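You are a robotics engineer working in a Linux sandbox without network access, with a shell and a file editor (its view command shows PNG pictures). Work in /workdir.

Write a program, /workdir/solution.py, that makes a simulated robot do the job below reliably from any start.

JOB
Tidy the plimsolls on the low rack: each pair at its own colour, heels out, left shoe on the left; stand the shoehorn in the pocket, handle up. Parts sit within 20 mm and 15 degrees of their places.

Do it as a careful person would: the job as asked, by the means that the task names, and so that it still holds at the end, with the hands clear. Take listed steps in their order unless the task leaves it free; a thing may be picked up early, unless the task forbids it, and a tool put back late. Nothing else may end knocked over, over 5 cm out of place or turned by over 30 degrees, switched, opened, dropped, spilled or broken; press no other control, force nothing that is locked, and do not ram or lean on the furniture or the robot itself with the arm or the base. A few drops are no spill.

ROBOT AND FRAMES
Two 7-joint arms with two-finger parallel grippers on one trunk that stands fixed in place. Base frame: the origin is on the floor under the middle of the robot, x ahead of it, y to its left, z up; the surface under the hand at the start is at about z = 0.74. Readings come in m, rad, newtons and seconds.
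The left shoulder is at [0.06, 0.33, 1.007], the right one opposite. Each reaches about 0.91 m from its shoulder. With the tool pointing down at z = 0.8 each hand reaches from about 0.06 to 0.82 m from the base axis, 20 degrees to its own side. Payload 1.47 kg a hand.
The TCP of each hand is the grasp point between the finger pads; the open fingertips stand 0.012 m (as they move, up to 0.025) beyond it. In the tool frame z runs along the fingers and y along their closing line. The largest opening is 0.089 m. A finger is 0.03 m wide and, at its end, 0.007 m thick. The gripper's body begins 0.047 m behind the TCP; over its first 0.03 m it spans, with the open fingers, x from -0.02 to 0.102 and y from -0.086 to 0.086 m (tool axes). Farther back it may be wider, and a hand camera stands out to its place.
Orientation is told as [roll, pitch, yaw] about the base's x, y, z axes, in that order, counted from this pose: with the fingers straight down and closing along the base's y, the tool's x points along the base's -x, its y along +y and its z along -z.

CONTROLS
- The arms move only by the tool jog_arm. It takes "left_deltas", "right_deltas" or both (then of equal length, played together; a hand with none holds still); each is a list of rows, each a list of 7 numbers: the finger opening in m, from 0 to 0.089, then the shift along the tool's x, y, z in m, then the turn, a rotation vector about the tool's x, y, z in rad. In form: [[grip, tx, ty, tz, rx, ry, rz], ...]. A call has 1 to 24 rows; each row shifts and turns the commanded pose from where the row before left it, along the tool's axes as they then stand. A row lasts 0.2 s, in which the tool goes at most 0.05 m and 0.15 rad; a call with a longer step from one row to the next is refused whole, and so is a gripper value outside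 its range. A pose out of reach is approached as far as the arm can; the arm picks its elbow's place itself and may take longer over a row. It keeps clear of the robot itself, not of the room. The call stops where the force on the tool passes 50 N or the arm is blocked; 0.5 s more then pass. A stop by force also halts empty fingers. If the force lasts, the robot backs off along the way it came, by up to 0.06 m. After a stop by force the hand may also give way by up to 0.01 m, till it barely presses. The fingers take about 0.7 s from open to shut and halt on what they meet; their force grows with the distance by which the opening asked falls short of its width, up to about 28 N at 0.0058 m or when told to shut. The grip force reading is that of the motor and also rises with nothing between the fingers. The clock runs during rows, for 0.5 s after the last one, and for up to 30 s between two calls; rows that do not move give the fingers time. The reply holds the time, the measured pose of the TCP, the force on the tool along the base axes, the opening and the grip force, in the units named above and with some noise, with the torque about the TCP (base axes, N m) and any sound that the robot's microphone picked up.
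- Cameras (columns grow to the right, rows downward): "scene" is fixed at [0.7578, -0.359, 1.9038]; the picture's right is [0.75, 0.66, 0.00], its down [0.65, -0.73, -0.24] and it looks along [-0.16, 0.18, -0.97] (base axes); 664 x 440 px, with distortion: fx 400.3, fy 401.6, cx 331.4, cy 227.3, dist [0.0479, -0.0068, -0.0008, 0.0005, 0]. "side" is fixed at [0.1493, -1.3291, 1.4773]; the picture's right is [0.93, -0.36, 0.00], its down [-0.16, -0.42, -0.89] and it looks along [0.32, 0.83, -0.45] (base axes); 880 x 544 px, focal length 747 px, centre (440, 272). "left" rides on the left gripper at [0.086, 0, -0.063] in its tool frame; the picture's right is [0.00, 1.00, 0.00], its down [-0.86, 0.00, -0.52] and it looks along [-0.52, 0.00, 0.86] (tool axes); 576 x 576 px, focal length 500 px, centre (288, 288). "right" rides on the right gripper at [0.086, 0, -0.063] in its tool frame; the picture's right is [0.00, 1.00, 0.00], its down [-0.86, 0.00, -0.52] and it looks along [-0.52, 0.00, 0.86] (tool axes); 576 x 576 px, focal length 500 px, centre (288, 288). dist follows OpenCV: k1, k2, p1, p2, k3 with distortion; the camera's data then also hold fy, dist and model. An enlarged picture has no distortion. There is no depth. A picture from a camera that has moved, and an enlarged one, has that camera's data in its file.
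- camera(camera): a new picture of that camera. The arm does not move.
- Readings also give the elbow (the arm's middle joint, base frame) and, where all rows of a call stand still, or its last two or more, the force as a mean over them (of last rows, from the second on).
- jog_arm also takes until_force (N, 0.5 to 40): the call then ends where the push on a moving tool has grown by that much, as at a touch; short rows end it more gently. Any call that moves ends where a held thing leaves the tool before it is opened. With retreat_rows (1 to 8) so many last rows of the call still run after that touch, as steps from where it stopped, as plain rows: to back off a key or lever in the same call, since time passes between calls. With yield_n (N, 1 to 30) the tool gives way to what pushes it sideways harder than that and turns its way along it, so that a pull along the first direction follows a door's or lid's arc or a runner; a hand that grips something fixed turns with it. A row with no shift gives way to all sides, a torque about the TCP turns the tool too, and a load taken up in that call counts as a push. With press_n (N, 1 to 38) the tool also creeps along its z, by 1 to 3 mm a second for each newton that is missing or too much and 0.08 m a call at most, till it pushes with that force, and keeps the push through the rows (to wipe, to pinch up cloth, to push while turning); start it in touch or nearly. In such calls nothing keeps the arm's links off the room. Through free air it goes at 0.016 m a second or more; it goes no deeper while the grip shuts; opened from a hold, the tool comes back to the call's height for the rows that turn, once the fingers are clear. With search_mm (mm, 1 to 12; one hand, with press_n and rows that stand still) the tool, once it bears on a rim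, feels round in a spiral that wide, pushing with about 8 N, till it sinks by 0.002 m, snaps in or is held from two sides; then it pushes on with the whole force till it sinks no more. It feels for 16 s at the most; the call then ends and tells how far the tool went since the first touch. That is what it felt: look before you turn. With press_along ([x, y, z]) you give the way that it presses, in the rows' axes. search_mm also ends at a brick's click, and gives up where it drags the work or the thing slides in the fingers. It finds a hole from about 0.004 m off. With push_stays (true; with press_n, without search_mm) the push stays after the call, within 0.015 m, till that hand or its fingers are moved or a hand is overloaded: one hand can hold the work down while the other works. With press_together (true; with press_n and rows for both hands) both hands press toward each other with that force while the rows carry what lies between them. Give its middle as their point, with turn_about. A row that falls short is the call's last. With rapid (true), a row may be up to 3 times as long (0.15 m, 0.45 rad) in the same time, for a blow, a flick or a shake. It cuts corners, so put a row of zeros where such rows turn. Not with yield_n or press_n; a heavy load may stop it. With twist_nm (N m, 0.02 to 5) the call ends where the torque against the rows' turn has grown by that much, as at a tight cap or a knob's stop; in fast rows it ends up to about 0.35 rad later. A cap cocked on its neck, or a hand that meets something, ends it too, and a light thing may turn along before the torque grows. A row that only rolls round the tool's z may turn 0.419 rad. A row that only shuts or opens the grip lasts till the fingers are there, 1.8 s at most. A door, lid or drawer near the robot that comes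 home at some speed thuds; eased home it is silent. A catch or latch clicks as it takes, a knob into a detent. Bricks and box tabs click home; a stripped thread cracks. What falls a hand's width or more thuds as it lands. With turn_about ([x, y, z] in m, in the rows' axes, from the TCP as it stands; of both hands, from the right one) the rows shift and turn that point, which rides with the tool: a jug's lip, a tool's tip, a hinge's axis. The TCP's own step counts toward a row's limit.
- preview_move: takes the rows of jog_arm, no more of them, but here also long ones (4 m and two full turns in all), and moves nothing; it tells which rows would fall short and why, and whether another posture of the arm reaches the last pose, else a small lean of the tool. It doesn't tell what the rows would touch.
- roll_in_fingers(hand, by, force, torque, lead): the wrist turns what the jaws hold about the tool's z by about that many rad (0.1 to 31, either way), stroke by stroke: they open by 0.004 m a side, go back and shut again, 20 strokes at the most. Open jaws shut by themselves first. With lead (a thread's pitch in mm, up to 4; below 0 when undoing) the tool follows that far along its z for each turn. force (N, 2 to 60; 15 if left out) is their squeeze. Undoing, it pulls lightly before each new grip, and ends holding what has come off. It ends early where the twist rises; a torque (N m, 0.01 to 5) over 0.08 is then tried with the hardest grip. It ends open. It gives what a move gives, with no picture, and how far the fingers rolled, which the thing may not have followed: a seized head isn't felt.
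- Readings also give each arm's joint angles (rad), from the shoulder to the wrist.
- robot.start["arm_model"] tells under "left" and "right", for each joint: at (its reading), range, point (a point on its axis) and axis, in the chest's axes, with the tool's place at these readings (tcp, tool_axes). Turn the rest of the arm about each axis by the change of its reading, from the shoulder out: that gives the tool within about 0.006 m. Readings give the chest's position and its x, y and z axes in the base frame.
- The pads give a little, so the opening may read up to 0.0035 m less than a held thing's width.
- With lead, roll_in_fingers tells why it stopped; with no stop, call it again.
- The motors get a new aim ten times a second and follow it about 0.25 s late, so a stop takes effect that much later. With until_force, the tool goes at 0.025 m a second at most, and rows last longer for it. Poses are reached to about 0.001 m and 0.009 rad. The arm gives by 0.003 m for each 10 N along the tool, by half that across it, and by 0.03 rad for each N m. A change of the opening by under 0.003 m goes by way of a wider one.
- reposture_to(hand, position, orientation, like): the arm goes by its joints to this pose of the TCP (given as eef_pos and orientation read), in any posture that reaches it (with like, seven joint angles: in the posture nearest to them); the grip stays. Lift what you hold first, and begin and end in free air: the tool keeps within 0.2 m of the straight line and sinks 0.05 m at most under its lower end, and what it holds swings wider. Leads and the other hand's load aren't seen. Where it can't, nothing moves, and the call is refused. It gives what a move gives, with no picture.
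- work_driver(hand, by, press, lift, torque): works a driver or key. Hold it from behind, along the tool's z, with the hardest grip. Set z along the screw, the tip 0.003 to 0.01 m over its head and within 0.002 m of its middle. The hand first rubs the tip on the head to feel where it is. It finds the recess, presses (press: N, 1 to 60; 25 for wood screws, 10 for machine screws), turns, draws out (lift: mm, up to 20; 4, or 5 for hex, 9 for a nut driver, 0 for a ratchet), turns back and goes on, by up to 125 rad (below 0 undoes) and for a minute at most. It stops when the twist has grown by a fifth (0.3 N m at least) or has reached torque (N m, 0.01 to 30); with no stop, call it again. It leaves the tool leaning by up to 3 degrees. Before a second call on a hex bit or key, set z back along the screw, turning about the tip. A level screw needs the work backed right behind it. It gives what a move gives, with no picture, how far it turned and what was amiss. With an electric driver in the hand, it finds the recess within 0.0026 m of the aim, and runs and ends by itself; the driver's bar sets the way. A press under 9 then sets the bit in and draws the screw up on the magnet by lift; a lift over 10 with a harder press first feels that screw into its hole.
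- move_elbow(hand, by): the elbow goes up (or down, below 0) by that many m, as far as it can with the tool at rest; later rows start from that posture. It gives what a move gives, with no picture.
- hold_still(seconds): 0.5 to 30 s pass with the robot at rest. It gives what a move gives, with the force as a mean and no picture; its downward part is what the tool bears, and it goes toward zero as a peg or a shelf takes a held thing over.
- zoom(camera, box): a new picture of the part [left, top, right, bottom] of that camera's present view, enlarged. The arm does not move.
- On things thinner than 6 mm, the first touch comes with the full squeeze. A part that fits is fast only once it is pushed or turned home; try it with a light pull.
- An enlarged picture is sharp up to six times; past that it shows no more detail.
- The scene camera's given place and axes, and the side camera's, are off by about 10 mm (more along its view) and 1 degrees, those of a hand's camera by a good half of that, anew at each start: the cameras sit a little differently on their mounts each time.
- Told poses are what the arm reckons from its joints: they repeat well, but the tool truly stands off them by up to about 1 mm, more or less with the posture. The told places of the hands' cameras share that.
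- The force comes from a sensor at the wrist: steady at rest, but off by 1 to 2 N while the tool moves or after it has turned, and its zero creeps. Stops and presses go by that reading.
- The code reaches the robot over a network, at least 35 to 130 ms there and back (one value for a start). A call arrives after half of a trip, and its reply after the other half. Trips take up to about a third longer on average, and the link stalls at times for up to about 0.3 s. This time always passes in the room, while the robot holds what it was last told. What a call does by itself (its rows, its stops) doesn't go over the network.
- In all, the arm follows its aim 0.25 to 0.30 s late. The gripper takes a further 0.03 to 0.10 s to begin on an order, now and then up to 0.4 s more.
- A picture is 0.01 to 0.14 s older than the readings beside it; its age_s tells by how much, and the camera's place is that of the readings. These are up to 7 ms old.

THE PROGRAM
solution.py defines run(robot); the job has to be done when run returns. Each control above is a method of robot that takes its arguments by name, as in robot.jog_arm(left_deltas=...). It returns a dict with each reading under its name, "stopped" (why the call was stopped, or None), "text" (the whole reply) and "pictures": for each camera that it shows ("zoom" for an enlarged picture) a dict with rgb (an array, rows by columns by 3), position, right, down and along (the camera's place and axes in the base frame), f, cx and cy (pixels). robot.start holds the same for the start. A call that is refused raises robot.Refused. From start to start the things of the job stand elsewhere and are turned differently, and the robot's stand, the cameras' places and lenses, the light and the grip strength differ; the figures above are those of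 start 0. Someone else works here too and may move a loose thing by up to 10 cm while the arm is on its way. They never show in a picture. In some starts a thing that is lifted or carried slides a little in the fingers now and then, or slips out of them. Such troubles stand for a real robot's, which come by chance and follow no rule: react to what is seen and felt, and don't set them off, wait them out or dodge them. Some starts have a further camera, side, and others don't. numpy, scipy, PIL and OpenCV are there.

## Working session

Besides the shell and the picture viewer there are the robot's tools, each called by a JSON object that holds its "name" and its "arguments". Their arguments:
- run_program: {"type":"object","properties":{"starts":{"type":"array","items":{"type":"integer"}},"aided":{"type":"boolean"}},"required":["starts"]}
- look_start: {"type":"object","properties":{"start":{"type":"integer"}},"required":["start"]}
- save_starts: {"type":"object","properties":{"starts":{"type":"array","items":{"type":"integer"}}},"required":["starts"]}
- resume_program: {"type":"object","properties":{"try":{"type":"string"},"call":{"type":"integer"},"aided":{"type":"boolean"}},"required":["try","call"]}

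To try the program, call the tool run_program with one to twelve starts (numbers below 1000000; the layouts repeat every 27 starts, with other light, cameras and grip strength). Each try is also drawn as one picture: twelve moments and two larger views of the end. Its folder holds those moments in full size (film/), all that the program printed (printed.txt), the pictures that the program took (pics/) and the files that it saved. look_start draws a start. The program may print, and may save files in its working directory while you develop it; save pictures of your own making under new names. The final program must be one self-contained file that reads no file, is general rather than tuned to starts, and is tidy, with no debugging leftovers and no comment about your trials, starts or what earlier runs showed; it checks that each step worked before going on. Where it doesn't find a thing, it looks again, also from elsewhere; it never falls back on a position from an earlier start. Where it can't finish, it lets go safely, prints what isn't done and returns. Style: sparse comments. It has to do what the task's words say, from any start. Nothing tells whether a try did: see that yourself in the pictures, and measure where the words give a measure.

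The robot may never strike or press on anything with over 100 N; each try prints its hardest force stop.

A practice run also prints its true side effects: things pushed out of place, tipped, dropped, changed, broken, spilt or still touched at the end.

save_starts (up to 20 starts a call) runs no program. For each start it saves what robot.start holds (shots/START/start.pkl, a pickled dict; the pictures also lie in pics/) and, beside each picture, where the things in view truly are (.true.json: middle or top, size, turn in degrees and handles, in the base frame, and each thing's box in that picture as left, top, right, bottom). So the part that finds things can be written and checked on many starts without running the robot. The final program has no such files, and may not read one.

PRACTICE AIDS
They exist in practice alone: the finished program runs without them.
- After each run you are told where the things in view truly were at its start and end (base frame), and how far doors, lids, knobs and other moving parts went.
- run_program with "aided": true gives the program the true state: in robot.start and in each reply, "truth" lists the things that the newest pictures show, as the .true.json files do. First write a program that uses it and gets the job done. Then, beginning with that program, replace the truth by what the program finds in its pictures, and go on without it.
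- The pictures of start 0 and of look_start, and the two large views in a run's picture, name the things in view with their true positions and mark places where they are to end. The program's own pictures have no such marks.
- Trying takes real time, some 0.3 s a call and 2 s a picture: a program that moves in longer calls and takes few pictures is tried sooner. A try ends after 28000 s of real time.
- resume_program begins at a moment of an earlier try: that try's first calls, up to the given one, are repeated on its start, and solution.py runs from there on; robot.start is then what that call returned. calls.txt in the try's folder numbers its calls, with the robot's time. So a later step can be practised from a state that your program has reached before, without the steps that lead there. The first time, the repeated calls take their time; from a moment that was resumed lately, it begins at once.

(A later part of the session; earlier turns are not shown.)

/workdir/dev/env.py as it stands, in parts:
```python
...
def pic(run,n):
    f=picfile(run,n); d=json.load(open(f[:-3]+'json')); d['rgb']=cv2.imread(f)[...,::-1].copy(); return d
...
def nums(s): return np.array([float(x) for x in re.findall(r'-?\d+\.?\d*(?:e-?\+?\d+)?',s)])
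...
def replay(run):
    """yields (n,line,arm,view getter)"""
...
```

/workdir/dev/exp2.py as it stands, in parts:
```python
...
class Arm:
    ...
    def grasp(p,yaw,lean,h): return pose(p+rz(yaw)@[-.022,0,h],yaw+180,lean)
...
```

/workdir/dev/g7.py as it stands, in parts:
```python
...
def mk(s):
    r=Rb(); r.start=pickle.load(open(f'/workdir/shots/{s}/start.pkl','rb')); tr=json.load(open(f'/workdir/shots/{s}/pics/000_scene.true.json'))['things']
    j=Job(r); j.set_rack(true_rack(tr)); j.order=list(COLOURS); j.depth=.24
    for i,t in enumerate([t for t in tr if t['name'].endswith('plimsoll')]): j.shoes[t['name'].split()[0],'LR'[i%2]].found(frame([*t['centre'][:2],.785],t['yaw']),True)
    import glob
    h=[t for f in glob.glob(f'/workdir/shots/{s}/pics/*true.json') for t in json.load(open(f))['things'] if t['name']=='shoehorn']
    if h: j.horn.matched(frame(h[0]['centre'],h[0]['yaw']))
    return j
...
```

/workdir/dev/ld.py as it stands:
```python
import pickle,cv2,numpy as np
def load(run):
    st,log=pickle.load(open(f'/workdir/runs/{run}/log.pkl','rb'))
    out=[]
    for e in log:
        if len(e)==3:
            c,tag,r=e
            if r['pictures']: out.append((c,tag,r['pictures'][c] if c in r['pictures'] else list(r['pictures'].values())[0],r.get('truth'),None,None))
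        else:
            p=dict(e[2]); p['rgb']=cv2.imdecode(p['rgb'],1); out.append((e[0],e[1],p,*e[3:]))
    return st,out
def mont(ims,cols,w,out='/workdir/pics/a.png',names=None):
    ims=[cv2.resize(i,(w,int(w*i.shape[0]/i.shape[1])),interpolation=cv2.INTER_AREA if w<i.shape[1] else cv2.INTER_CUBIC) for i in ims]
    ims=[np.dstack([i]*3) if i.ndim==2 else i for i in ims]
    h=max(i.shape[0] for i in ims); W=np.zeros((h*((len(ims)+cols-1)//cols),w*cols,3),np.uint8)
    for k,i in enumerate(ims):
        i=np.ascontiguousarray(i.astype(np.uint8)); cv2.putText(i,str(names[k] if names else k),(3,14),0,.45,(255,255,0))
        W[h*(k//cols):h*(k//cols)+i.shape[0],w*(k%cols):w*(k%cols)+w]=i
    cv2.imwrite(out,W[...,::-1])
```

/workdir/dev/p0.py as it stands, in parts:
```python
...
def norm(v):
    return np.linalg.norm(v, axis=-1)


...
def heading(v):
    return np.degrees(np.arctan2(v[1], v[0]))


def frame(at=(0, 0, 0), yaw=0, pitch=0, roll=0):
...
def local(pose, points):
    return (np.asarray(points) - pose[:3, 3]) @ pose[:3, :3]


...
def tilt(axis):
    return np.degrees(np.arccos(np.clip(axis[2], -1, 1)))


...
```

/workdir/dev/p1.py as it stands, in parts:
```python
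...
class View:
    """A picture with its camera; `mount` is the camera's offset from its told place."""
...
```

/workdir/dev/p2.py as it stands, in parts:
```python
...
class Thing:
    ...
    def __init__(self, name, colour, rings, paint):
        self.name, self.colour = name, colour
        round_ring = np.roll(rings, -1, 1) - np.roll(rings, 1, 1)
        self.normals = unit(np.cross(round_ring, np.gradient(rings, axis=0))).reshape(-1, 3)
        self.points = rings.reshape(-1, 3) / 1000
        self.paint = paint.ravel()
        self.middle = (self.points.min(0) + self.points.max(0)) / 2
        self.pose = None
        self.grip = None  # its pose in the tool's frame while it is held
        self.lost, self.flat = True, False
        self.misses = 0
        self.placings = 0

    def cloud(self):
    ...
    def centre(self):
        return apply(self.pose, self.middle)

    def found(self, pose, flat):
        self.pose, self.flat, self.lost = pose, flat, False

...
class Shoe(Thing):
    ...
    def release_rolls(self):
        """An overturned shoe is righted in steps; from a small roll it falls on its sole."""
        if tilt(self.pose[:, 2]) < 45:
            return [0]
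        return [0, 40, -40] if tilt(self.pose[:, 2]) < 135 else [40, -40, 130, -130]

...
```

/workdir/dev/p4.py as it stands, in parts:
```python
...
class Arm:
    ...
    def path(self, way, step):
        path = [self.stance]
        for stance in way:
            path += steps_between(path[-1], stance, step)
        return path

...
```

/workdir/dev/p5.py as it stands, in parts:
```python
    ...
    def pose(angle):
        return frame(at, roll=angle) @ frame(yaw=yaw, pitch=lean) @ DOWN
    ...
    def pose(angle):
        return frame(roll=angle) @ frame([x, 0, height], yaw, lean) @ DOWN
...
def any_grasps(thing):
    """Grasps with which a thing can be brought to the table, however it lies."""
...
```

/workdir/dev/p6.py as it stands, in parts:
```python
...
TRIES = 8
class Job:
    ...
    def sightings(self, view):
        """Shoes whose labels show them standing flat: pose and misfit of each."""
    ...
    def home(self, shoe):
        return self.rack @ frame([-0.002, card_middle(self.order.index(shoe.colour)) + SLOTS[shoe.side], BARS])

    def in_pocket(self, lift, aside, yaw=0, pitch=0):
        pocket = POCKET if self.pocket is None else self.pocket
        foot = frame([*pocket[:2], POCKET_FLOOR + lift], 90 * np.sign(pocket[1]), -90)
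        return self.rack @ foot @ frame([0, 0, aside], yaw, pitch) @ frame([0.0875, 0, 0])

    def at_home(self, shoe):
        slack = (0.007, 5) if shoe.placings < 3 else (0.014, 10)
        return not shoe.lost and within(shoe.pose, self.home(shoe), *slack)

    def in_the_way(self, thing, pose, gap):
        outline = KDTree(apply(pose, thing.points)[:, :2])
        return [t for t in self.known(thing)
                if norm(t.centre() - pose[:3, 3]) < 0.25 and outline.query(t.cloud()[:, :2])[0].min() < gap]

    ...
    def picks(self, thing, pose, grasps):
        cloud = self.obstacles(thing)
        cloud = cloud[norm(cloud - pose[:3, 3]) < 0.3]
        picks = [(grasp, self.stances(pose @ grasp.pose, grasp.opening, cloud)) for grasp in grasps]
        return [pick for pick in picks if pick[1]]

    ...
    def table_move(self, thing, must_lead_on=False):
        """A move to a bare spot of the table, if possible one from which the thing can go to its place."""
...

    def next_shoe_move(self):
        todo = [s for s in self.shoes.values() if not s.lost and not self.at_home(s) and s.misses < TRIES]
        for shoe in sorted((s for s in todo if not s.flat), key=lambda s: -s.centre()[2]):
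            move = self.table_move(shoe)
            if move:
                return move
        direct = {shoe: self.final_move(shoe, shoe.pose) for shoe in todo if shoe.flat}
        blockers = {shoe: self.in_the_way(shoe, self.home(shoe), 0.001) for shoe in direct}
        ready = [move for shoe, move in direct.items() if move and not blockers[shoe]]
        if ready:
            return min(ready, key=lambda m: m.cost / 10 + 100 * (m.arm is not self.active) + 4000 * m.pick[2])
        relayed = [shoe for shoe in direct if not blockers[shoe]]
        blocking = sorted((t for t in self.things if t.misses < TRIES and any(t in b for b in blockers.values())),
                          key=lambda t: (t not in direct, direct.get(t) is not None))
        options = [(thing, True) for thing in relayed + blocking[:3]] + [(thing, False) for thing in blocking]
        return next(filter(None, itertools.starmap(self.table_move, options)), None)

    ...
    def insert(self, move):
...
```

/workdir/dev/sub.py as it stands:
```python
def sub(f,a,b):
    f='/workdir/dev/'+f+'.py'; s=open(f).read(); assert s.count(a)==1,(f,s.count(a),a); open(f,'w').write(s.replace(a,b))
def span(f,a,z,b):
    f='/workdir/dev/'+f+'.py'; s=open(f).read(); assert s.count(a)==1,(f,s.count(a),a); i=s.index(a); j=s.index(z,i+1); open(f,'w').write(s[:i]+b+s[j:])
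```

```bash
cd /workdir && cat dev/dbg.py dev/env.py dev/g7.py; sed -n 1,60p dev/p3.py
```

```text
# ================= practice-only tracing
import time as _time, traceback as _tb
np.set_printoptions(precision=3, suppress=True, linewidth=220)
_F = open("trace.txt", "w"); _T0 = _time.time(); _S = dict(t=0, n=0, truth=None); _EV = []
INJECT = 0; _RN = np.random.default_rng()
def _log(*a): print("%5.0f #%d" % (_S["t"], _S["n"]), *a, file=_F, flush=True)
def _ev(*a): _log("!!", *a); _EV.append("#%d " % _S["n"] + " ".join(map(str, a)))
def _p(P): return "None" if P is None else "%s y%.0f t%.0f" % (P[:3, 3].round(3), heading(P[:, 0]), tilt(P[:, 2]))
def _true(thing):
    c = [t for t in _S["truth"] or [] if t["name"] == ("shoehorn" if thing.colour == "purple" else thing.colour + " plimsoll")]
    if not c or thing.pose is None: return str([(t["centre"], t["yaw"], t["tilt"]) for t in c])
    t = min(c, key=lambda t: norm(t["centre"] - thing.centre()))
    return "true %s y%s t%s d%s" % (t["centre"], t["yaw"], t["tilt"], ((thing.centre() - t["centre"]) * 1000).round())
class _R:
    def __init__(s, r): s.r = r; s.start = r.start; s.Refused = r.Refused
    def __getattr__(s, n):
        def f(**k):
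            key = "left_deltas" if "left_deltas" in k else "right_deltas"
            if INJECT and n == "jog_arm" and k[key][0][0] == 0 and len(k[key]) > 2 and "until_force" not in k and _RN.random() < INJECT and not _S.get("busy"):
                _S["busy"] = 1; rows = k[key][:_RN.integers(1, len(k[key]) + 1)]; _ev("INJECT", len(rows), len(k[key])); _N["inject"] += 1
                f(**{key: rows}); f(**{key: [[.06] + [0] * 6] * 6}); r = f(**{key: [[.001] + [0] * 6]}); _S["busy"] = 0
                return r
            _S["n"] += 1
            try: r = getattr(s.r, n)(**k)
            except s.Refused as e: _ev("REFUSED", n, str(e)[:150]); raise
            _S["t"] = r.get("time", _S["t"])
            if n == "camera": _S["truth"] = r.get("truth"); return r
            x = {a: b for a, b in r.items() if "short" in a or "reach" in a}
            if n == "preview_move":
                if any("fall short" in a for a in x): _ev("preview", str(list(x.values()))[:110]); _log(r["text"][:600])
                return r
            h = k.get("hand") or ("left" if "left_deltas" in k else "right")
            if x: _ev("short", str(list(x.values()))[:110])
            _log("   ", n[:4], h[0], len(k.get(h + "_deltas", [])), np.array(r[h + "_eef_pos"]), np.degrees(r[h + "_orientation"])[::-1].round(), "j", np.round(r[h + "_joint angles"], 1), "w", r[h + "_width"], "F", r[h + "_force"], (r["stopped"] or "")[:90])
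            if r["stopped"] and "as was asked" not in r["stopped"]: _ev("STOP", r["stopped"][:90])
            return r
        return f
def _wrap(cls, name, after=None, before=None):
    f = getattr(cls, name)
    def g(self, *a, **k):
        if before: before(self, *a)
        r = f(self, *a, **k)
        if after: after(self, r, *a)
        return r
    setattr(cls, name, g)
_N = Counter()
def _mv(j, m):
    _N["moves"] += 1
    _log("MOVE", m.thing.name, m.arm.name, np.array(m.grasp.key), "cost %.0f" % m.cost, _p(np.linalg.inv(j.site) @ m.thing.pose), "->", _p(np.linalg.inv(j.site) @ m.goal), "real %.0f" % (_time.time() - _T0))
_wrap(Job, "perform", before=_mv)
_wrap(Arm, "straighten", before=lambda a: _N.update(["straighten"]))
_wrap(Job, "survey", after=lambda j, r: _log("SURVEY", _p(j.rack), j.order, "depth", j.depth, [(a.mount * 1000).round(1) for a in j.arms], "lost", [t.name for t in j.things if t.lost]))
_wrap(Job, "find", after=lambda j, r, t, *a: (_log if t is j.horn and r and t.flat else _ev)("find", t.name, r, "flat" if t.flat else "askew", _p(None if t.pose is None else np.linalg.inv(j.site) @ t.pose), _true(t)[-22:]))
_wrap(Matcher, "search", after=lambda m, r, n: _log("  search", m.thing.name, n, _p(r[0]), round(r[1], 2)))
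_wrap(Matcher, "scores", after=lambda m, r, n: _S.update(sc="mid %.2f max %.2f@%d" % (r[len(r) // 2], r.max(), r.argmax())) or len(r) > 500 and _log("   scores", _S["sc"]))
_wrap(Job, "confirm", before=lambda *a: _S.update(sc="label"), after=lambda j, r, t, a: (_log if r else _ev)("  confirm", t.name, r, _true(t), _S["sc"]))
_wrap(Job, "pick_up", after=lambda j, r, m: r or _ev("pick failed", m.thing.name))
_wrap(Job, "set_down", after=lambda j, r, m: (_log if r and (m.thing is j.horn or not m.thing.lost and within(m.goal, m.thing.pose, .007, 5)) else _ev)("  set", m.thing.name, r, "lost" * int(m.thing.lost), _p(np.linalg.inv(m.goal) @ m.thing.pose), _true(m.thing)[-22:]))
def _sl(j, r, s, a):
    P = s.pose; s.pose = tool(a.stance) @ s.grip; (_ev if abs(r) > .005 or r == 0 else _log)("  slide", s.name, round(r * 1000, 1), _true(s)[-28:]); s.pose = P
_wrap(Job, "slide_of", after=_sl)
def _rg(h, r, v, hand):
    P = h.pose; h.pose = hand @ h.grip; d = np.linalg.inv(_S["grip"]) @ h.grip
    (_log if r and within(d, np.eye(4), .001, .5) else _ev)("  regauge", r, _p(d), _true(h)); h.pose = P
_wrap(Horn, "regauge", before=lambda h, *a: _S.update(grip=h.grip), after=_rg)
_wrap(Job, "blade_in_pocket", after=lambda j, r, v: (_log if r else _ev)("  blade in", r))
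_wrap(Job, "check_horn", after=lambda j, r: (_log if j.horn_stands else _ev)("  horn stands", j.horn_stands, _true(j.horn)))
_wrap(Job, "locate_pocket", after=lambda j, r: _log("  pocket", j.pocket * 1000))
_wrap(Job, "inspect", after=lambda j, r: (_log if r else _ev)("INSPECT", r))
_run = run
def run(robot):
    try: _run(_R(robot))
    except Exception: print(_tb.format_exc()[-900:]); _log(_tb.format_exc())
    print(dict(_N), "real %.0f" % (_time.time() - _T0), "events", len(_EV))
import sys,time,json; sys.path.insert(0,'/workdir/dev')
from ld import *
exec(''.join(open(f'/workdir/dev/p{i}.py').read() for i in range(7)))
np.set_printoptions(precision=4,suppress=True,linewidth=200)
def true_rack(tr):
    rk=[t for t in tr if 'low' in t['name']][0]; sh=[t for t in tr if t['name'].endswith('plimsoll')]
    d=np.subtract(sh[4]['centre'],sh[6]['centre']); return frame([*rk['centre'][:2],.74],heading(d)-90.15)@frame([-.007,.0115,0])
def draw(v,thing,pose):
    im=v.rgb.copy(); P=apply(pose,thing.points); n=thing.normals@pose[:3,:3].T; f=(unit(v.at-P)*n).sum(1)
    for (x,y),ff,p in zip(v.pixels(P),f,thing.paint):
        if ff>-.05: cv2.circle(im,(int(round(x)),int(round(y))),1,dict(white=(255,0,0),dark=(0,255,255),gum=(255,255,0),mixed=(0,0,0)).get(p,(255,255,255)),-1)
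    return im
import glob,os
def picfile(run,n):
    calls=[int(l.split()[0]) for l in open(f'/workdir/runs/{run}/calls.txt') if l.split()[3] in('camera','zoom')]
    fs=sorted((f for f in glob.glob(f'/workdir/runs/{run}/pics/*.png') if not os.path.basename(f).startswith('000')),key=lambda f:int(os.path.basename(f).split('_')[0]))
    assert len(fs)==len(calls),(len(fs),len(calls))
    return fs[max(i for i,c in enumerate(calls) if c<=n)]
def pic(run,n):
    f=picfile(run,n); d=json.load(open(f[:-3]+'json')); d['rgb']=cv2.imread(f)[...,::-1].copy(); return d
import re
def nums(s): return np.array([float(x) for x in re.findall(r'-?\d+\.?\d*(?:e-?\+?\d+)?',s)])
class FakeArm(Arm):
    def __init__(s): pass
def replay(run):
    """yields (n,line,arm,view getter)"""
    arm=FakeArm(); mounts=None
    for l in open(f'/workdir/runs/{run}/trace.txt'):
        m=re.match(r' *\d+ #(\d+) (.*)',l)
        if not m: continue
        n,l=int(m[1]),m[2]
        if l.startswith('SURVEY'): mounts=dict(zip('lr',nums(l[l.index('[array'):l.index('lost')]).reshape(2,6)/1000))
        m=re.match(r' +(jog_|repo) (.) \d+ (\[.*?\]) (\[.*?\]) j .* w (\S+)',l)
        if m: arm=FakeArm(); arm.stance=np.r_[nums(m[3]),nums(m[4])]; arm.width=float(m[5]); arm.mount=mounts[m[2]] if mounts else np.zeros(6)
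        yield n,l,arm,(lambda n=n,arm=arm:View(pic(run,n),arm.mount))
# planner dry run on the true layouts
from env import *
class Rb: pass
def mk(s):
    r=Rb(); r.start=pickle.load(open(f'/workdir/shots/{s}/start.pkl','rb')); tr=json.load(open(f'/workdir/shots/{s}/pics/000_scene.true.json'))['things']
    j=Job(r); j.set_rack(true_rack(tr)); j.order=list(COLOURS); j.depth=.24
    for i,t in enumerate([t for t in tr if t['name'].endswith('plimsoll')]): j.shoes[t['name'].split()[0],'LR'[i%2]].found(frame([*t['centre'][:2],.785],t['yaw']),True)
    import glob
    h=[t for f in glob.glob(f'/workdir/shots/{s}/pics/*true.json') for t in json.load(open(f))['things'] if t['name']=='shoehorn']
    if h: j.horn.matched(frame(h[0]['centre'],h[0]['yaw']))
    return j
if __name__=='__main__':
  for s in map(int,sys.argv[1:]):
    j=mk(s); t0=time.time(); out=[]; cs=[]
    for n in range(40):
        m=j.next_shoe_move()
        if not m: break
        m.thing.pose=m.goal; j.active=m.arm; out.append(m.arm.name[0]+('_' if m.goal[2,3]<.76 else '')); cs.append(m.cost)
    print(s,n,all(map(j.at_home,j.shoes.values())),''.join(out),round(max(cs)),round(time.time()-t0),end=' horn ')
    h=j.horn
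    if h.pose is None: print(); continue
    print(local(j.site,h.pose[:3,3])[:2].round(3),round(heading(h.pose[:,0])),end=' ')
    for n in range(4):
        m=j.final_move(h,h.pose)
        if m: print('final',m.arm.name,m.grasp.key,round(m.cost)); break
        m=j.table_move(h)
        if not m: print('NONE'); break
        h.pose=m.goal; print('relay',m.arm.name,m.grasp.key,round(m.cost),local(j.site,h.pose[:3,3])[:2].round(2),round(heading(h.pose[:,0])),end=' ')
# ---------------------------------------------------------------- the rack
# Its frame lies on the table under the middle of the bars, with x toward the board of cards.

BARS = 0.045
BOARD = 0.100
CARD_PITCH = 0.172
CARD_LETTER = np.array([0.0332, 0.109])  # size and height
POCKET = np.array([0.0, -0.5487, 0.075])
POCKET_FLOOR = 0.011
HOOP = np.array([0.527, 0.119])  # distance from the middle and height
SLOTS = {"L": 0.0395, "R": -0.0395}


def card_middle(index):
    return (2.5 - index) * CARD_PITCH


def rack_cloud():
    along = np.arange(-0.535, 0.536, 0.005)
    arc = np.radians(np.arange(0, 181, 3))
    parts = [grid([0.100, 0.106], along[3:-3], [0.06, 0.08, 0.1, 0.115, 0.132]),
             grid([-0.093, -0.068, -0.024, 0.021, 0.065], along, [0.045]),
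             grid(np.arange(-0.093, 0.104, 0.005), [-0.535, -0.52, 0.52, 0.535], [0.025, 0.049]),
             grid(np.arange(-0.024, 0.025, 0.004), [-0.0115, 0.0115], [-0.04, -0.02, 0]) + POCKET]
    for end, (out, side) in itertools.product((-HOOP[0], HOOP[0]), ((0.0065, 0), (0, 0.0065), (0, -0.0065))):
        parts.append(np.stack([0.005 + (0.092 + out) * np.cos(arc), end + side + 0 * arc,
                               0.047 + (HOOP[1] - 0.047 + out) * np.sin(arc)], -1))
    return np.vstack(parts)


def rough_rack(view):
    """The row of shoes as seen from afar; x points away from the robot."""
    xs, ys = np.arange(0.1, 1.1, 0.01), np.arange(-1.1, 1.1, 0.01)
    found = []
    for yaw in range(-30, 31):
        pixels = view.pixels(apply(frame(yaw=yaw), grid(xs, ys, [TABLE + 0.07]))).reshape(len(xs), -1, 2)
        flat = {name: np.float32(sample(view.maps[name], pixels, 0)) / 255 for name in (*COLOURS, "red")}
        inner = {name: cv2.boxFilter(m, -1, (105, 19), normalize=False) for name, m in flat.items()}
        outer = cv2.boxFilter(flat["red"], -1, (125, 29), normalize=False) - inner["red"]
        score = sum(np.minimum(inner[c] / 60, 1) for c in COLOURS) / 6 + outer / 1630 - inner["red"] / 1995
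        i, j = np.unravel_index(score.argmax(), score.shape)
        found.append((score.max(), frame(yaw=yaw) @ frame([xs[i], ys[j], TABLE])))
    return max(found, key=lambda f: f[0])


def letter_level(view, letter):
    """The height of a letter on a card or on a shoe that stands on the rack, else None."""
    at = view.on_plane(letter.at + np.outer([0.5, -0.5], letter.span[:, 0]), UP * (TABLE + CARD_LETTER[1]))
    size = norm(at[0] - at[1]) / CARD_LETTER[0]
    if abs(size - 1) < 0.15 and letter.paper in COLOURS:
        return CARD_LETTER[1]
    if 0.45 < size < 0.62 and letter.paper == "white":
        return BARS + LABELS[letter.side][0, 2]
    return None


def landmarks(views):
    """Sightings of the letters, grouped by letter."""
    groups = {}
    for view in views:
```

View /workdir/pics/a.png

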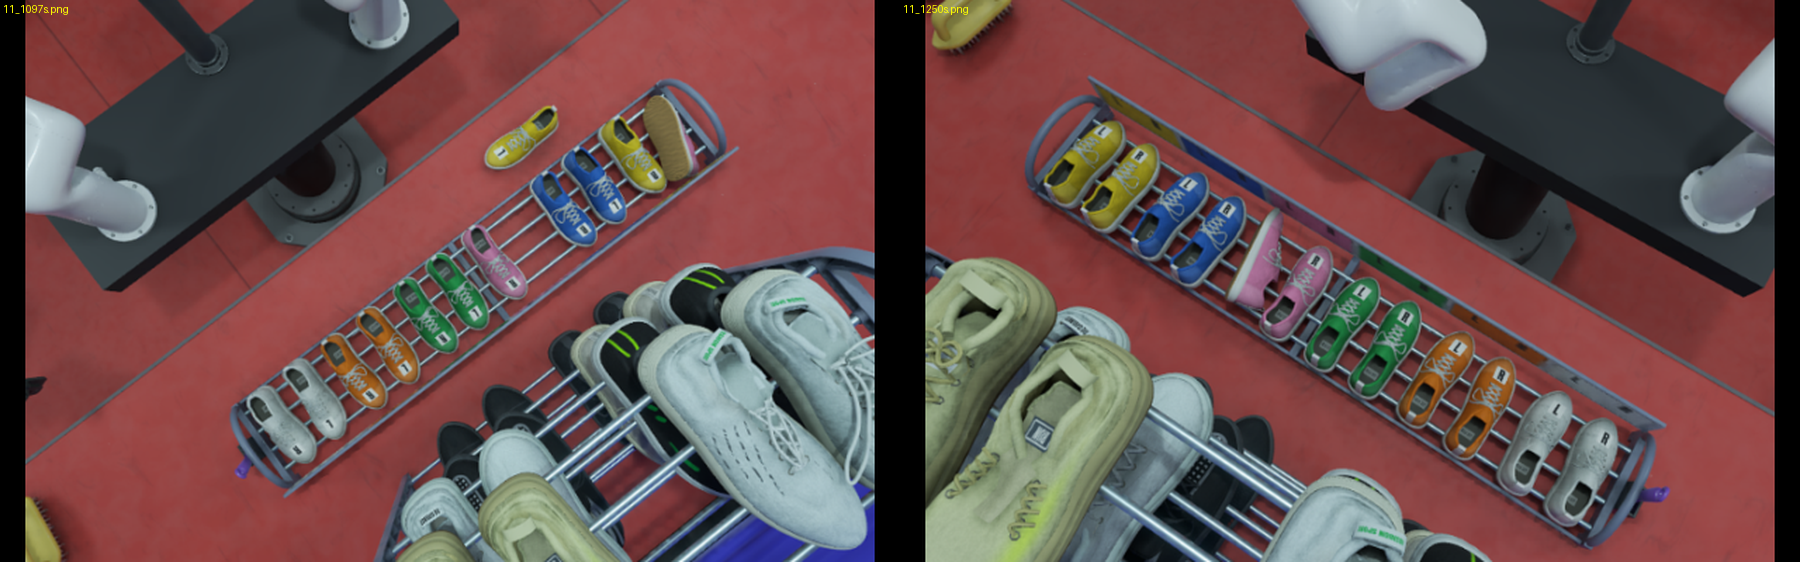

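```bash
cd /workdir && grep -h "find pink L" runs/014_start11/trace.txt | tail -2; grep -h "find pink L" runs/014_start52/trace.txt | tail -2; grep -n "green L" runs/014_start52/trace.txt | cut -c1-220; cat > dev/h1.py <<'E'
from g7 import *
def solved(s):
    j=mk(s)
    for t in j.shoes.values(): t.found(j.home(t),True)
    j.horn.found(j.in_pocket(0,0),False)
    return j
if __name__=='__main__':
  for s,at,yaw,rolls in ((11,[.004,.452,.085],158,(129,-129)),(25,[-.009,-.148,.072],-171,(109,-109))):
    for roll in rolls:
      for clear in (0,1):
        j=solved(s); t=j.shoes['pink','L']; t.found(j.site@frame(at,yaw,0,roll),False)
        if s==11: j.shoes['yellow','L'].pose=j.site@frame([-.175,.3,0],-90)
        nb=j.in_the_way(t,t.pose,.04)
        if clear:
            for n in nb: n.pose=None
        p=j.picks(t,t.pose,any_grasps(t)); m=j.table_move(t)
        print(s,roll,local(j.site,t.centre()),[n.name for n in nb],'clear',clear,len(p),m and (m.grasp.key,round(m.cost),tilt(m.goal[:,2]).round()))
E
python dev/h1.py
```

```text
 1038 #563 !! find pink L plimsoll True askew [0.005 0.451 0.084] y159 t129 .0 t127 d[ 1. -5. -0.]
 1093 #590 !! find pink L plimsoll True askew [0.005 0.451 0.081] y159 t128 .0 t127 d[ 1. -4. -2.]
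 1206 #675 !! find pink L plimsoll True askew [-0.01  -0.149  0.071] y-171 t109 .0 t109 d[ 2. -2. -5.]
 1246 #696 !! find pink L plimsoll True askew [-0.01  -0.148  0.07 ] y-171 t109 .0 t109 d[ 2. -1. -6.]
58:  113 #68 MOVE green L plimsoll left [ -0.012   0.001   0.045 180.      0.      8.   ] cost 434 [0.004 0.47  0.045] y4 t0 -> [0.002 0.047 0.045] y-180 t0 real 160
61:  121 #72   confirm green L plimsoll True true [0.604, 0.331, 0.819] y2.0 t0 d[ 1.  0. -4.] label
64:  126 #75   confirm green L plimsoll True true [0.604, 0.331, 0.819] y2.0 t0 d[ 1.  0. -4.] label
69:  135 #80   slide green L plimsoll -0.7 4] y-179.0 t1 d[-1.  4. -2.]
75:  144 #86   confirm green L plimsoll True true [0.603, -0.095, 0.819] y-179.0 t0 d[ 0.  0. -4.] label
76:  144 #86   set green L plimsoll True  [-0.001  0.004  0.   ] y1 t0 79.0 t0 d[ 0.  0. -4.]
11 129 [0.0122 0.4736 0.0652] ['yellow R plimsoll'] clear 0 0 None
11 129 [0.0122 0.4736 0.0652] ['yellow R plimsoll'] clear 1 4 None
11 -129 [-0.0055  0.4298  0.0665] ['yellow R plimsoll'] clear 0 0 None
11 -129 [-0.0055  0.4298  0.0665] ['yellow R plimsoll'] clear 1 12 None
25 109 [-0.014  -0.1199  0.0613] ['blue R plimsoll', 'pink R plimsoll'] clear 0 0 None
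25 109 [-0.014  -0.1199  0.0613] ['blue R plimsoll', 'pink R plimsoll'] clear 1 10 ((-0.014, np.float64(0.008), 0.029, 0, 5, -90), 488, np.float64(40.0))
25 -109 [-0.0049 -0.1768  0.0629] ['blue R plimsoll'] clear 0 0 None
25 -109 [-0.0049 -0.1768  0.0629] ['blue R plimsoll'] clear 1 12 ((-0.045, np.float64(-0.008), 0.029, 180, -20, 90), 516, np.float64(40.0))
```

```bash
cd /workdir && cat runs/014_start52/printed.txt; grep -n "MOVE\|INSPECT\|SURVEY" runs/014_start52/trace.txt | cut -c1-200 | tail -22; tail -30 runs/014_start52/trace.txt | cut -c1-200; ls runs/014_start52
```

```text
Not in place: pink L plimsoll, green L plimsoll
{'moves': 23, 'inject': 6, 'straighten': 8} real 1685 events 40
270:  480 #273 MOVE yellow L plimsoll right [ -0.012   0.001   0.045 180.      0.      8.   ] cost 232 [-0.202 -0.404  0.   ] y-83 t0 -> [ 0.002 -0.47   0.045] y-180 t0 real 702
287:  505 #289 MOVE blue L plimsoll right [ -0.014   0.003   0.042 180.      8.      0.   ] cost 134 [ 0.005 -0.219  0.045] y-1 t0 -> [-0.2 -0.4  0. ] y-90 t0 real 748
304:  534 #305 MOVE blue R plimsoll right [ -0.014  -0.003   0.042 180.      8.      0.   ] cost 219 [ 0.002 -0.296  0.045] y-4 t0 -> [ 0.002 -0.219  0.045] y-180 t0 real 791
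325:  564 #324 MOVE blue L plimsoll right [ -0.014   0.003   0.042 180.      8.      0.   ] cost 145 [-0.201 -0.399  0.   ] y-88 t0 -> [ 0.002 -0.298  0.045] y-180 t0 real 836
342:  588 #340 MOVE orange L plimsoll left [ -0.014   0.003   0.042 180.      8.      0.   ] cost 136 [0.005 0.295 0.045] y0 t0 -> [-0.2  0.3  0. ] y-90 t0 real 872
360:  619 #357 MOVE orange R plimsoll left [ -0.014  -0.003   0.042 180.      8.      0.   ] cost 206 [0.002 0.217 0.045] y-1 t0 -> [0.002 0.298 0.045] y-180 t0 real 918
380:  654 #376 MOVE orange L plimsoll left [ -0.014   0.003   0.042 180.      0.      0.   ] cost 162 [-0.2    0.301  0.   ] y-88 t0 -> [0.002 0.219 0.045] y-180 t0 real 977
412:  716 #413 !! INSPECT False
424:  744 #429 !! INSPECT False
436:  774 #445 !! INSPECT False
447:  798 #456 MOVE shoehorn right [0.032 0.    0.    0.   ] cost 159 [-0.202 -0.139  0.007] y-97 t2 -> [-0.2   -0.     0.007] y90 t2 real 1149
474:  851 #485 MOVE shoehorn right [ 0.032  0.    25.     0.   ] cost 192 [-0.172 -0.03   0.007] y-129 t2 -> [-0.2    0.05   0.007] y90 t2 real 1214
495:  892 #506 MOVE shoehorn left [ 0.058  0.    48.     0.   ] cost 127 [-0.2    0.048  0.007] y90 t2 -> [0.002 0.548 0.103] y90 t90 real 1259
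529:  960 #544 !! INSPECT False
541:  988 #560 !! INSPECT False
554: 1020 #577 !! INSPECT False
568: 1054 #595 !! INSPECT False
588: 1097 #618 !! INSPECT False
603: 1134 #637 !! INSPECT False
618: 1170 #656 !! INSPECT False
633: 1206 #675 !! INSPECT False
651: 1246 #696 !! INSPECT False
 1184 #663     jog_ r 9 [ 0.3   -0.499  1.06 ] [136.   0.  -0.] j [-2.1 -1.2  0.7  2.3  0.7  1.9 -0.7] w 0.0888 F [-0.7, 0.2, -0.2] 
 1188 #664     jog_ r 14 [ 0.571 -0.008  1.031] [-180.   28.    0.] j [-1.6 -1.7  0.9  1.7  1.7  1.8 -0.1] w 0.0888 F [-0.6, 0.0, -0.2] 
 1191 #666     jog_ r 14 [ 0.3   -0.501  1.06 ] [106.  -0.  -0.] j [-2.2 -1.3  0.8  2.2  0.8  1.9 -0.3] w 0.0888 F [-0.4, 0.4, 0.0] 
 1194 #667     jog_ l 10 [0.57  0.248 1.033] [180.  28.  -0.] j [ 0.4 -0.2 -0.2  2.2 -0.2  0.6  0.3] w 0.0888 F [0.1, 1.1, -0.4] 
 1197 #669     jog_ l 10 [0.298 0.5   1.06 ] [-133.    0.   -0.] j [ 0.  -0.7 -0.4  2.3 -0.3  1.5  0.5] w 0.0888 F [-0.1, 0.8, -0.5] 
 1200 #670     jog_ r 9 [ 0.587 -0.277  1.013] [90. 15.  0.] j [-2.1 -1.6  0.9  1.5  1.3  2.   0.9] w 0.0888 F [-0.6, 0.6, -0.3] 
 1203 #672     jog_ r 12 [ 0.607 -0.258  1.015] [-180.   15.    0.] j [-2.  -1.5  1.   1.8  1.5  1.9 -0.6] w 0.0888 F [-0.6, 0.4, 0.0] 
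 1206 #674     jog_ r 12 [ 0.587 -0.238  1.015] [-90.  15.  -0.] j [-2.1 -1.3  1.2  1.6  1.5  2.1 -2.2] w 0.0888 F [-0.7, 0.5, -0.3] 
 1206 #675   search pink L plimsoll [ 0.587 -0.258  0.8  ] [ 0.591 -0.286  0.811] y-171 t109 0.58
 1206 #675 !! find pink L plimsoll True askew [-0.01  -0.149  0.071] y-171 t109 .0 t109 d[ 2. -2. -5.]
 1206 #675 !! INSPECT False
 1211 #676     jog_ r 10 [ 0.299 -0.5    1.061] [-128.    0.   -0.] j [-2.2 -1.3  0.7  2.2  0.8  2.  -2.5] w 0.0888 F [-0.6, 0.5, 0.0] 
 1215 #677     jog_ l 18 [0.602 0.354 1.022] [90. -5. -0.] j [ 0.6  0.3 -0.7  1.6  0.1  1.3 -1.7] w 0.0888 F [0.1, 0.2, -0.5] 
 1218 #679     jog_ l 9 [0.554 0.383 1.021] [30. -5.  0.] j [ 0.5  0.  -0.6  1.9 -0.   1.2 -2.7] w 0.0888 F [0.4, 0.1, -0.7] 
 1218 #680    scores mid 0.46 max 0.82@739
 1218 #680    scores mid 0.27 max 0.56@498
 1218 #680   horn stands True true [0.598, 0.406, 0.839] y85.0 t2 d[4. 4. 4.]
 1223 #681     jog_ l 20 [0.57  0.249 1.034] [-180.   28.    0.] j [ 0.5 -0.2 -0.3  2.2 -0.2  0.6  0.4] w 0.0888 F [0.1, 0.7, -0.3] 
 1225 #683     jog_ l 7 [ 0.571 -0.009  1.033] [-180.   28.    0.] j [ 0.7  0.2  0.   1.8 -0.4  0.8  0.9] w 0.0888 F [0.4, 0.7, -0.3] 
 1229 #685     jog_ l 14 [0.301 0.499 1.061] [-104.    0.   -0.] j [ 0.2 -0.8 -0.5  2.3 -0.4  1.5  1.1] w 0.0888 F [-0.1, 0.6, -0.4] 
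 1232 #686     jog_ r 9 [ 0.572 -0.267  1.031] [-180.   28.    0.] j [-1.9 -1.8  0.9  2.1  1.7  1.9 -0.7] w 0.0888 F [-0.3, 0.4, 0.1] 
 1234 #688     jog_ r 7 [ 0.571 -0.525  1.034] [-180.   28.    0.] j [-2.4 -1.5  1.   2.   1.7  1.9 -1.2] w 0.0888 F [-0.3, 0.6, 0.1] 
 1236 #690     jog_ r 7 [ 0.3   -0.498  1.059] [171.   0.  -0.] j [-2.4 -1.5  0.7  2.2  0.9  2.2 -1.6] w 0.0888 F [-0.8, 0.1, -0.2] 
 1239 #691     jog_ r 11 [ 0.588 -0.279  1.013] [90. 15.  0.] j [-2.3 -1.7  0.7  1.5  1.6  2.3  0.9] w 0.0888 F [-0.8, 0.3, -0.1] 
 1242 #693     jog_ r 12 [ 0.606 -0.259  1.015] [-180.   15.    0.] j [-2.2 -1.8  0.8  1.8  1.8  2.2 -0.6] w 0.0888 F [-0.6, 0.4, 0.0] 
 1246 #695     jog_ r 12 [ 0.587 -0.238  1.015] [-90.  15.   0.] j [-2.3 -1.6  0.8  1.6  1.9  2.5 -2.1] w 0.0888 F [-0.9, 0.5, -0.3] 
 1246 #696   search pink L plimsoll [ 0.587 -0.258  0.8  ] [ 0.591 -0.286  0.81 ] y-171 t109 0.58
 1246 #696 !! find pink L plimsoll True askew [-0.01  -0.148  0.07 ] y-171 t109 .0 t109 d[ 2. -1. -6.]
 1246 #696 !! INSPECT False
 1250 #697     jog_ r 10 [ 0.3  -0.5   1.06] [-128.    0.    0.] j [-2.5 -1.5  0.7  2.2  0.9  2.2 -2.7] w 0.0888 F [-0.4, 0.3, 0.1] 
calls.txt
film
film.png
pics
printed.txt
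solution.py
trace.txt
```

```bash
cd /workdir && grep SURVEY runs/014_start52/trace.txt | cut -c1-300; cat > dev/h2.py <<'E'
from g7 import *
j=mk(25); 
for n,l,arm,gv in replay('014_start52'):
    if l.startswith('SURVEY'):
        x=nums(l[:l.index("['")]); print(x, j.rack[:3,3], heading(j.rack[:,0]))
    if n in (646,648,662,664,667,681,683,686) and 'jog' in l:
        v=View(pic('014_start52',n+1),arm.mount)
        for s,(p,mf) in j.sightings(v).items():
            d=np.linalg.inv(j.home(s))@p
            print(n,s.name,(d[:3,3]*1000).round(1),round(heading(d[:,0]),1),round(mf,3))
E
python dev/h2.py
```

```text
   54 #34 SURVEY [ 0.601 -0.138  0.74 ] y-180 t0 ['yellow', 'blue', 'pink', 'green', 'orange', 'white'] depth 0.24800000000000008 [array([-3.5,  3.2,  7.3,  4.3,  9.1, -1.2]), array([-2.6, -0.6, -7.2,  6.1,  8.9,  6.3])] lost []
[   0.601   -0.138    0.74  -180.       0.   ] [ 0.601  -0.1375  0.74  ] 179.85000000000002
648 white R plimsoll [ 3.4 -2.2  0. ] -2.4 0.044
648 white L plimsoll [ 2.3 -0.2  0. ] 1.3 0.029
648 orange R plimsoll [2.1 3.  0. ] -1.9 0.008
664 green L plimsoll [-3.1  0.1  0. ] 2.9 0.067
664 green R plimsoll [-0.9 -0.4  0. ] -1.4 0.015
664 orange L plimsoll [2.  2.8 0. ] -0.7 0.045
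667 white L plimsoll [ 2.2 -1.1  0. ] 2.2 0.034
667 orange R plimsoll [1.8 2.9 0. ] -1.9 0.009
667 white R plimsoll [ 3.1 -2.2  0. ] -2.5 0.038
681 white R plimsoll [ 3.1 -2.1  0. ] -2.5 0.047
681 white L plimsoll [ 2.2 -0.5  0. ] 1.8 0.028
681 orange R plimsoll [2.1 3.6 0. ] -2.4 0.009
683 green L plimsoll [-1.5  3.7  0. ] 1.6 0.047
683 green R plimsoll [0.8 0.1 0. ] -0.8 0.009
683 orange L plimsoll [3.8 2.4 0. ] -0.6 0.011
686 blue R plimsoll [-4.4 -3.5  0. ] -0.6 0.043
686 blue L plimsoll [-2.8  0.1  0. ] 1.0 0.018
686 pink R plimsoll [ 0.1 -2.4  0. ] -0.5 0.013
```

```bash
cd /workdir && awk '{n=substr($2,2)+0} n>=222 && n<=252' runs/014_start52/trace.txt | cut -c1-230; grep -h "short\|REFUSED\|preview" runs/01[24]_*/trace.txt | grep '!!' | cut -c1-150 | sed 's/^ *[0-9]* #[0-9]* //; s/[0-9]\+ to [0-9]\+/N/' | cut -c1-14 | sort | uniq -c; python - <<'E'
import pickle
s=pickle.load(open('/workdir/shots/0/start.pkl','rb'))
for h in('left','right'):
    m=s['arm_model'][h]; print(m if not isinstance(m,dict) else {k:(v if k!='joints' else [(j['range']) for j in v]) for k,v in m.items()})
E
```

```text
  391 #222     jog_ r 1 [ 0.616 -0.265  0.831] [ 2.  8. -0.] j [-2.1 -1.3  1.6  1.6  1.2  1.6  2.6] w 0.0304 F [-0.4, -0.5, 5.9] 
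  392 #223     jog_ r 3 [ 0.615 -0.264  0.888] [2. 8. 0.] j [-2.1 -1.2  1.6  1.5  1.2  1.7  2.6] w 0.0304 F [-0.1, 0.0, -1.4] 
  396 #224     jog_ r 15 [ 0.402 -0.523  0.945] [90.  8. -0.] j [-1.9 -0.9  1.2  2.4  0.8  1.2  0.5] w 0.03 F [0.3, 0.0, -0.1] 
  396 #225   slide yellow L plimsoll 0.4 33] y-89.0 t1 d[-1.  0. -1.]
  397 #226     jog_ r 4 [ 0.404 -0.523  0.847] [90.  8.  0.] j [-2.  -0.9  1.5  2.5  0.9  1.   0.4] w 0.03 F [0.6, -0.1, 0.3] 
  401 #227     jog_ r 14 [ 0.403 -0.524  0.786] [90.  8.  0.] j [-2.1 -0.8  1.7  2.5  1.1  0.8  0.4] w 0.03 F [-0.6, -1.0, -0.1] stopped in row 14 (right hand): the force on the tool changed by as much as was asked; the
  402 #228     jog_ r 1 [ 0.403 -0.523  0.786] [90.  8.  0.] j [-2.1 -0.8  1.7  2.5  1.1  0.8  0.4] w 0.0637 F [0.0, -0.3, -0.2] 
  403 #229     jog_ r 3 [ 0.403 -0.523  0.846] [90.  8. -0.] j [-1.9 -0.8  1.5  2.5  0.9  0.9  0.4] w 0.0637 F [0.2, -0.3, -0.1] 
  405 #230     jog_ r 4 [ 0.404 -0.523  0.944] [90.  8. -0.] j [-1.8 -0.9  1.2  2.4  0.8  1.2  0.5] w 0.0637 F [0.1, 0.0, -0.2] 
  405 #231   confirm yellow L plimsoll True true [0.4, -0.539, 0.774] y-89.0 t0 d[ 0. -1. -4.] label
  405 #231   set yellow L plimsoll True  [ 0.001 -0.     0.   ] y2 t0 89.0 t0 d[ 0. -1. -4.]
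  405 #231 MOVE pink L plimsoll right [ -0.012   0.005   0.045 180.      8.     -8.   ] cost 305 [ 0.005 -0.474  0.045] y4 t0 -> [ 0.002 -0.126  0.045] y-180 t0 real 591
  407 #232     jog_ r 5 [ 0.3  -0.5   1.06] [80.  0.  0.] j [-1.8 -1.   0.7  2.3  0.5  1.7  0.5] w 0.0637 F [-0.2, -0.3, -0.4] 
  410 #234     jog_ r 15 [ 0.594 -0.6    0.944] [-175.    8.    8.] j [-2.8 -0.5  2.1  1.7  0.5  1.  -0.9] w 0.0597 F [0.4, 0.0, 0.2] 
  410 #235   confirm pink L plimsoll True true [0.604, -0.609, 0.819] y2.0 t0 d[ 2. -1. -4.] label
  412 #236     jog_ r 2 [ 0.593 -0.597  0.889] [-176.    8.    8.] j [-2.8 -0.6  2.2  1.8  0.6  0.8 -0.9] w 0.0597 F [0.1, -0.2, 0.5] 
  415 #237     jog_ r 15 [ 0.593 -0.606  0.829] [-176.    8.    8.] j [-2.9 -0.7  2.3  1.8  0.7  0.7 -1. ] w 0.0597 F [0.1, 0.0, 0.1] 
  415 #238   confirm pink L plimsoll True true [0.604, -0.609, 0.819] y2.0 t0 d[ 1. -1. -4.] label
  417 #239     jog_ r 1 [ 0.593 -0.606  0.832] [-176.    8.    8.] j [-2.9 -0.7  2.3  1.8  0.7  0.7 -1. ] w 0.0304 F [-1.2, 2.5, 6.1] 
  418 #240     jog_ r 3 [ 0.592 -0.597  0.889] [-176.    8.    8.] j [-2.8 -0.6  2.2  1.8  0.6  0.8 -0.9] w 0.03 F [-0.1, 0.3, -1.1] 
  424 #241 !! short ['row 24 (row 24: joint 1, 3, 7 at its end (1 is at the shoulder); short by 0.012 m and 0.122 rad)']
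  424 #241     jog_ r 24 [ 0.615 -0.289  0.948] [-7.  8.  8.] j [-3.1 -0.4  3.1  1.5  0.2  1.3 -3.1] w 0.0297 F [-0.9, 0.5, -2.1] 
  428 #242     jog_ r 16 [ 0.3   -0.5    1.061] [-95.  -0.   0.] j [-2.7  0.9  2.5  2.3 -0.5  1.6 -1.5] w 0.0297 F [-0.4, -0.1, -1.3] 
  428 #243 !! REFUSED reposture_to it found no way there; nothing moved
  429 #244 !! short ['row 1']
  429 #244     move r 0 [ 0.301 -0.5    1.06 ] [-95.  -0.   0.] j [-3.   0.8  2.6  2.3 -0.3  1.5 -1.7] w 0.0297 F [-0.4, -0.1, -1.3] 
  429 #244 !! INJECT 12 15
  433 #245     jog_ r 12 [ 0.569 -0.307  0.975] [-12.   7.   7.] j [-1.1  0.5  1.3  1.8 -0.3  1.3 -2.6] w 0.0297 F [-0.6, 0.1, -2.2] 
  436 #246     jog_ r 6 [ 0.569 -0.307  0.975] [-12.   7.   7.] j [-1.1  0.5  1.3  1.8 -0.3  1.3 -2.6] w 0.0601 F [-0.9, 0.1, -1.4] 
  437 #247     jog_ r 1 [ 0.569 -0.307  0.975] [-12.   7.   7.] j [-1.1  0.5  1.3  1.8 -0.3  1.3 -2.6] w 0.0 F [-1.0, 0.1, -1.3] 
  438 #248     jog_ r 1 [ 0.569 -0.307  0.975] [-12.   7.   7.] j [-1.1  0.5  1.3  1.8 -0.3  1.3 -2.6] w 0.0601 F [-0.6, 0.0, -1.3] 
  439 #249     jog_ r 1 [ 0.57  -0.307  1.005] [-12.   7.   7.] j [-1.1  0.5  1.3  1.7 -0.3  1.4 -2.7] w 0.0601 F [-0.6, 0.1, -1.3] 
  442 #250     jog_ r 12 [ 0.299 -0.5    1.061] [-95.  -0.   0.] j [-2.7  0.9  2.5  2.3 -0.5  1.7 -1.5] w 0.0604 F [-0.1, 0.0, -0.3] 
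  447 #251     repo r 0 [ 0.3  -0.5   1.06] [-131.   -0.   -0.] j [-0.6 -0.6 -0.   2.3 -0.   1.4 -1.5] w 0.0601 F [-0.2, 0.1, 0.0] 
  450 #252     jog_ r 9 [ 0.558 -0.28   1.016] [-89.  15.   0.] j [-0.2  0.1  0.2  1.8  0.3  1.2 -1.7] w 0.0888 F [-0.7, -0.2, -0.5] 
      1 !! REFUSED rep
      9 !! short ['row
{'at': [0.73443, -0.23335, -0.07051, 1.84953, -0.01658, 1.52524, -2.47383], 'range': [[-3.05433, 3.05433], [-2.02458, 2.05949], [-3.05433, 3.05433], [-0.05236, 3.15905], [-3.05433, 3.05433], [-1.65806, 3.10669], [-3.05433, 3.05433]], 'point': [[0.06, 0.33, 0.0], [0.06, 0.33, 0.0], [0.0097, 0.3754, 0.2851], [0.05, 0.344, 0.2972], [0.3225, 0.1312, 0.3588], [0.3225, 0.1312, 0.3588], [0.3822, 0.0843, 0.2618]], 'axis': [[0.0, 0.0, -1.0], [0.6701, 0.7422, 0.0], [0.1716, -0.1549, -0.9729], [0.6176, 0.7863, -0.0163], [-0.7851, 0.6177, 0.046], [0.6183, 0.7859, 0.0003], [0.0001, -0.0005, 1.0]], 'slides': [False, False, False, False, False, False, False], 'tcp': [0.3822, 0.0844, 0.112], 'tool_axes': [[-1.0, -0.0012, 0.0001], [-0.0012, 1.0, 0.0005], [-0.0001, 0.0005, -1.0]]}
{'at': [1.32697, -0.68522, -0.77824, 2.2122, -0.46408, 1.46817, -2.41641], 'range': [[-3.05433, 3.05433], [-2.02458, 2.05949], [-3.05433, 3.05433], [-0.05236, 3.15905], [-3.05433, 3.05433], [-1.65806, 3.10669], [-3.05433, 3.05433]], 'point': [[0.06, -0.33, 0.0], [0.06, -0.33, 0.0], [0.0152, -0.51, 0.2268], [0.058, -0.4908, 0.2505], [0.341, -0.2857, 0.2845], [0.341, -0.2857, 0.2845], [0.398, -0.2353, 0.1875]], 'axis': [[0.0, 0.0, 1.0], [-0.9704, 0.2414, 0.0], [-0.1528, -0.6142, 0.7742], [-0.5599, 0.6994, 0.4443], [0.7439, 0.6605, -0.1021], [-0.664, 0.7477, -0.0011], [0.0009, -0.0006, -1.0]], 'slides': [False, False, False, False, False, False, False], 'tcp': [0.3981, -0.2354, 0.0377], 'tool_axes': [[-1.0, -0.0009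, -0.0009], [-0.0009, 1.0, -0.0006], [0.0009, -0.0006, -1.0]]}
```

```bash
cd /workdir && mkdir -p dev/bak15 && cp dev/p?.py dev/bak15/ && python - <<'E'
import sys; sys.path.insert(0,'dev')
from sub import *
sub('p2','''        self.lost, self.flat = True, False
        self.misses = 0''','''        self.lost, self.flat = True, False
        self.fell = False  # it came to rest without being set down
        self.hemmed = False  # neighbours are being taken away for it
        self.misses = 0''')
sub('p2','''        return [0, 40, -40] if tilt(self.pose[:, 2]) < 135 else [40, -40, 130, -130]''',
'''        return [0, 40, -40, 62, -62, 110, -110, 135, -135]''')
span('p6','''    def next_shoe_move(self):''','''        direct = {shoe''','''    def clearing_move(self, thing):
        """A move that takes away a neighbour, to give the fingers room."""
        thing.hemmed = True
        thing.misses += 1
        neighbours = [t for t in self.in_the_way(thing, thing.pose, 0.06) if not (t is self.horn and self.horn_stands)]
        return first(map(self.table_move, sorted(neighbours, key=lambda t: norm(t.centre() - thing.centre()))))

    def next_shoe_move(self):
        todo = [s for s in self.shoes.values() if not s.lost and not self.at_home(s) and s.misses < TRIES]
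        awkward = sorted((s for s in todo if s.hemmed or not s.flat), key=lambda s: -s.centre()[2])
        return (first(map(self.table_move, awkward)) or first(map(self.clearing_move, awkward))
                or self.sorting_move(todo) or first(map(self.clearing_move, todo)))

    def sorting_move(self, todo):
''')
E
sed -n '/def next_shoe_move/,/# ---- handling/p' dev/p6.py; cat dev/sub.py; grep -n "first" dev/p*.py
```

```text
    def next_shoe_move(self):
        todo = [s for s in self.shoes.values() if not s.lost and not self.at_home(s) and s.misses < TRIES]
        awkward = sorted((s for s in todo if s.hemmed or not s.flat), key=lambda s: -s.centre()[2])
        return (first(map(self.table_move, awkward)) or first(map(self.clearing_move, awkward))
                or self.sorting_move(todo) or first(map(self.clearing_move, todo)))

    def sorting_move(self, todo):
        direct = {shoe: self.final_move(shoe, shoe.pose) for shoe in todo if shoe.flat}
        blockers = {shoe: self.in_the_way(shoe, self.home(shoe), 0.001) for shoe in direct}
        ready = [move for shoe, move in direct.items() if move and not blockers[shoe]]
        if ready:
            return min(ready, key=lambda m: m.cost / 10 + 100 * (m.arm is not self.active) + 4000 * m.pick[2])
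        relayed = [shoe for shoe in direct if not blockers[shoe]]
        blocking = sorted((t for t in self.things if t.misses < TRIES and any(t in b for b in blockers.values())),
                          key=lambda t: (t not in direct, direct.get(t) is not None))
        options = [(thing, True) for thing in relayed + blocking[:3]] + [(thing, False) for thing in blocking]
        return next(filter(None, itertools.starmap(self.table_move, options)), None)

    # ---- handling
def sub(f,a,b):
    f='/workdir/dev/'+f+'.py'; s=open(f).read(); assert s.count(a)==1,(f,s.count(a),a); open(f,'w').write(s.replace(a,b))
def span(f,a,z,b):
    f='/workdir/dev/'+f+'.py'; s=open(f).read(); assert s.count(a)==1,(f,s.count(a),a); i=s.index(a); j=s.index(z,i+1); open(f,'w').write(s[:i]+b+s[j:])
dev/p6.py:285:            for (first, arm, pick), (second, same, place) in itertools.product(starts, ends):
dev/p6.py:287:                    cost = grasp.cost + first + second + abs(place[3] - pick[3]) / 2
dev/p6.py:327:        return first(map(self.table_move, sorted(neighbours, key=lambda t: norm(t.centre() - thing.centre()))))
dev/p6.py:332:        return (first(map(self.table_move, awkward)) or first(map(self.clearing_move, awkward))
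dev/p6.py:333:                or self.sorting_move(todo) or first(map(self.clearing_move, todo)))
dev/p6.py:399:                if feel and tilt(way_out(hand)) > 8:  # a slanted pinch is weak: drag it into the open first
```

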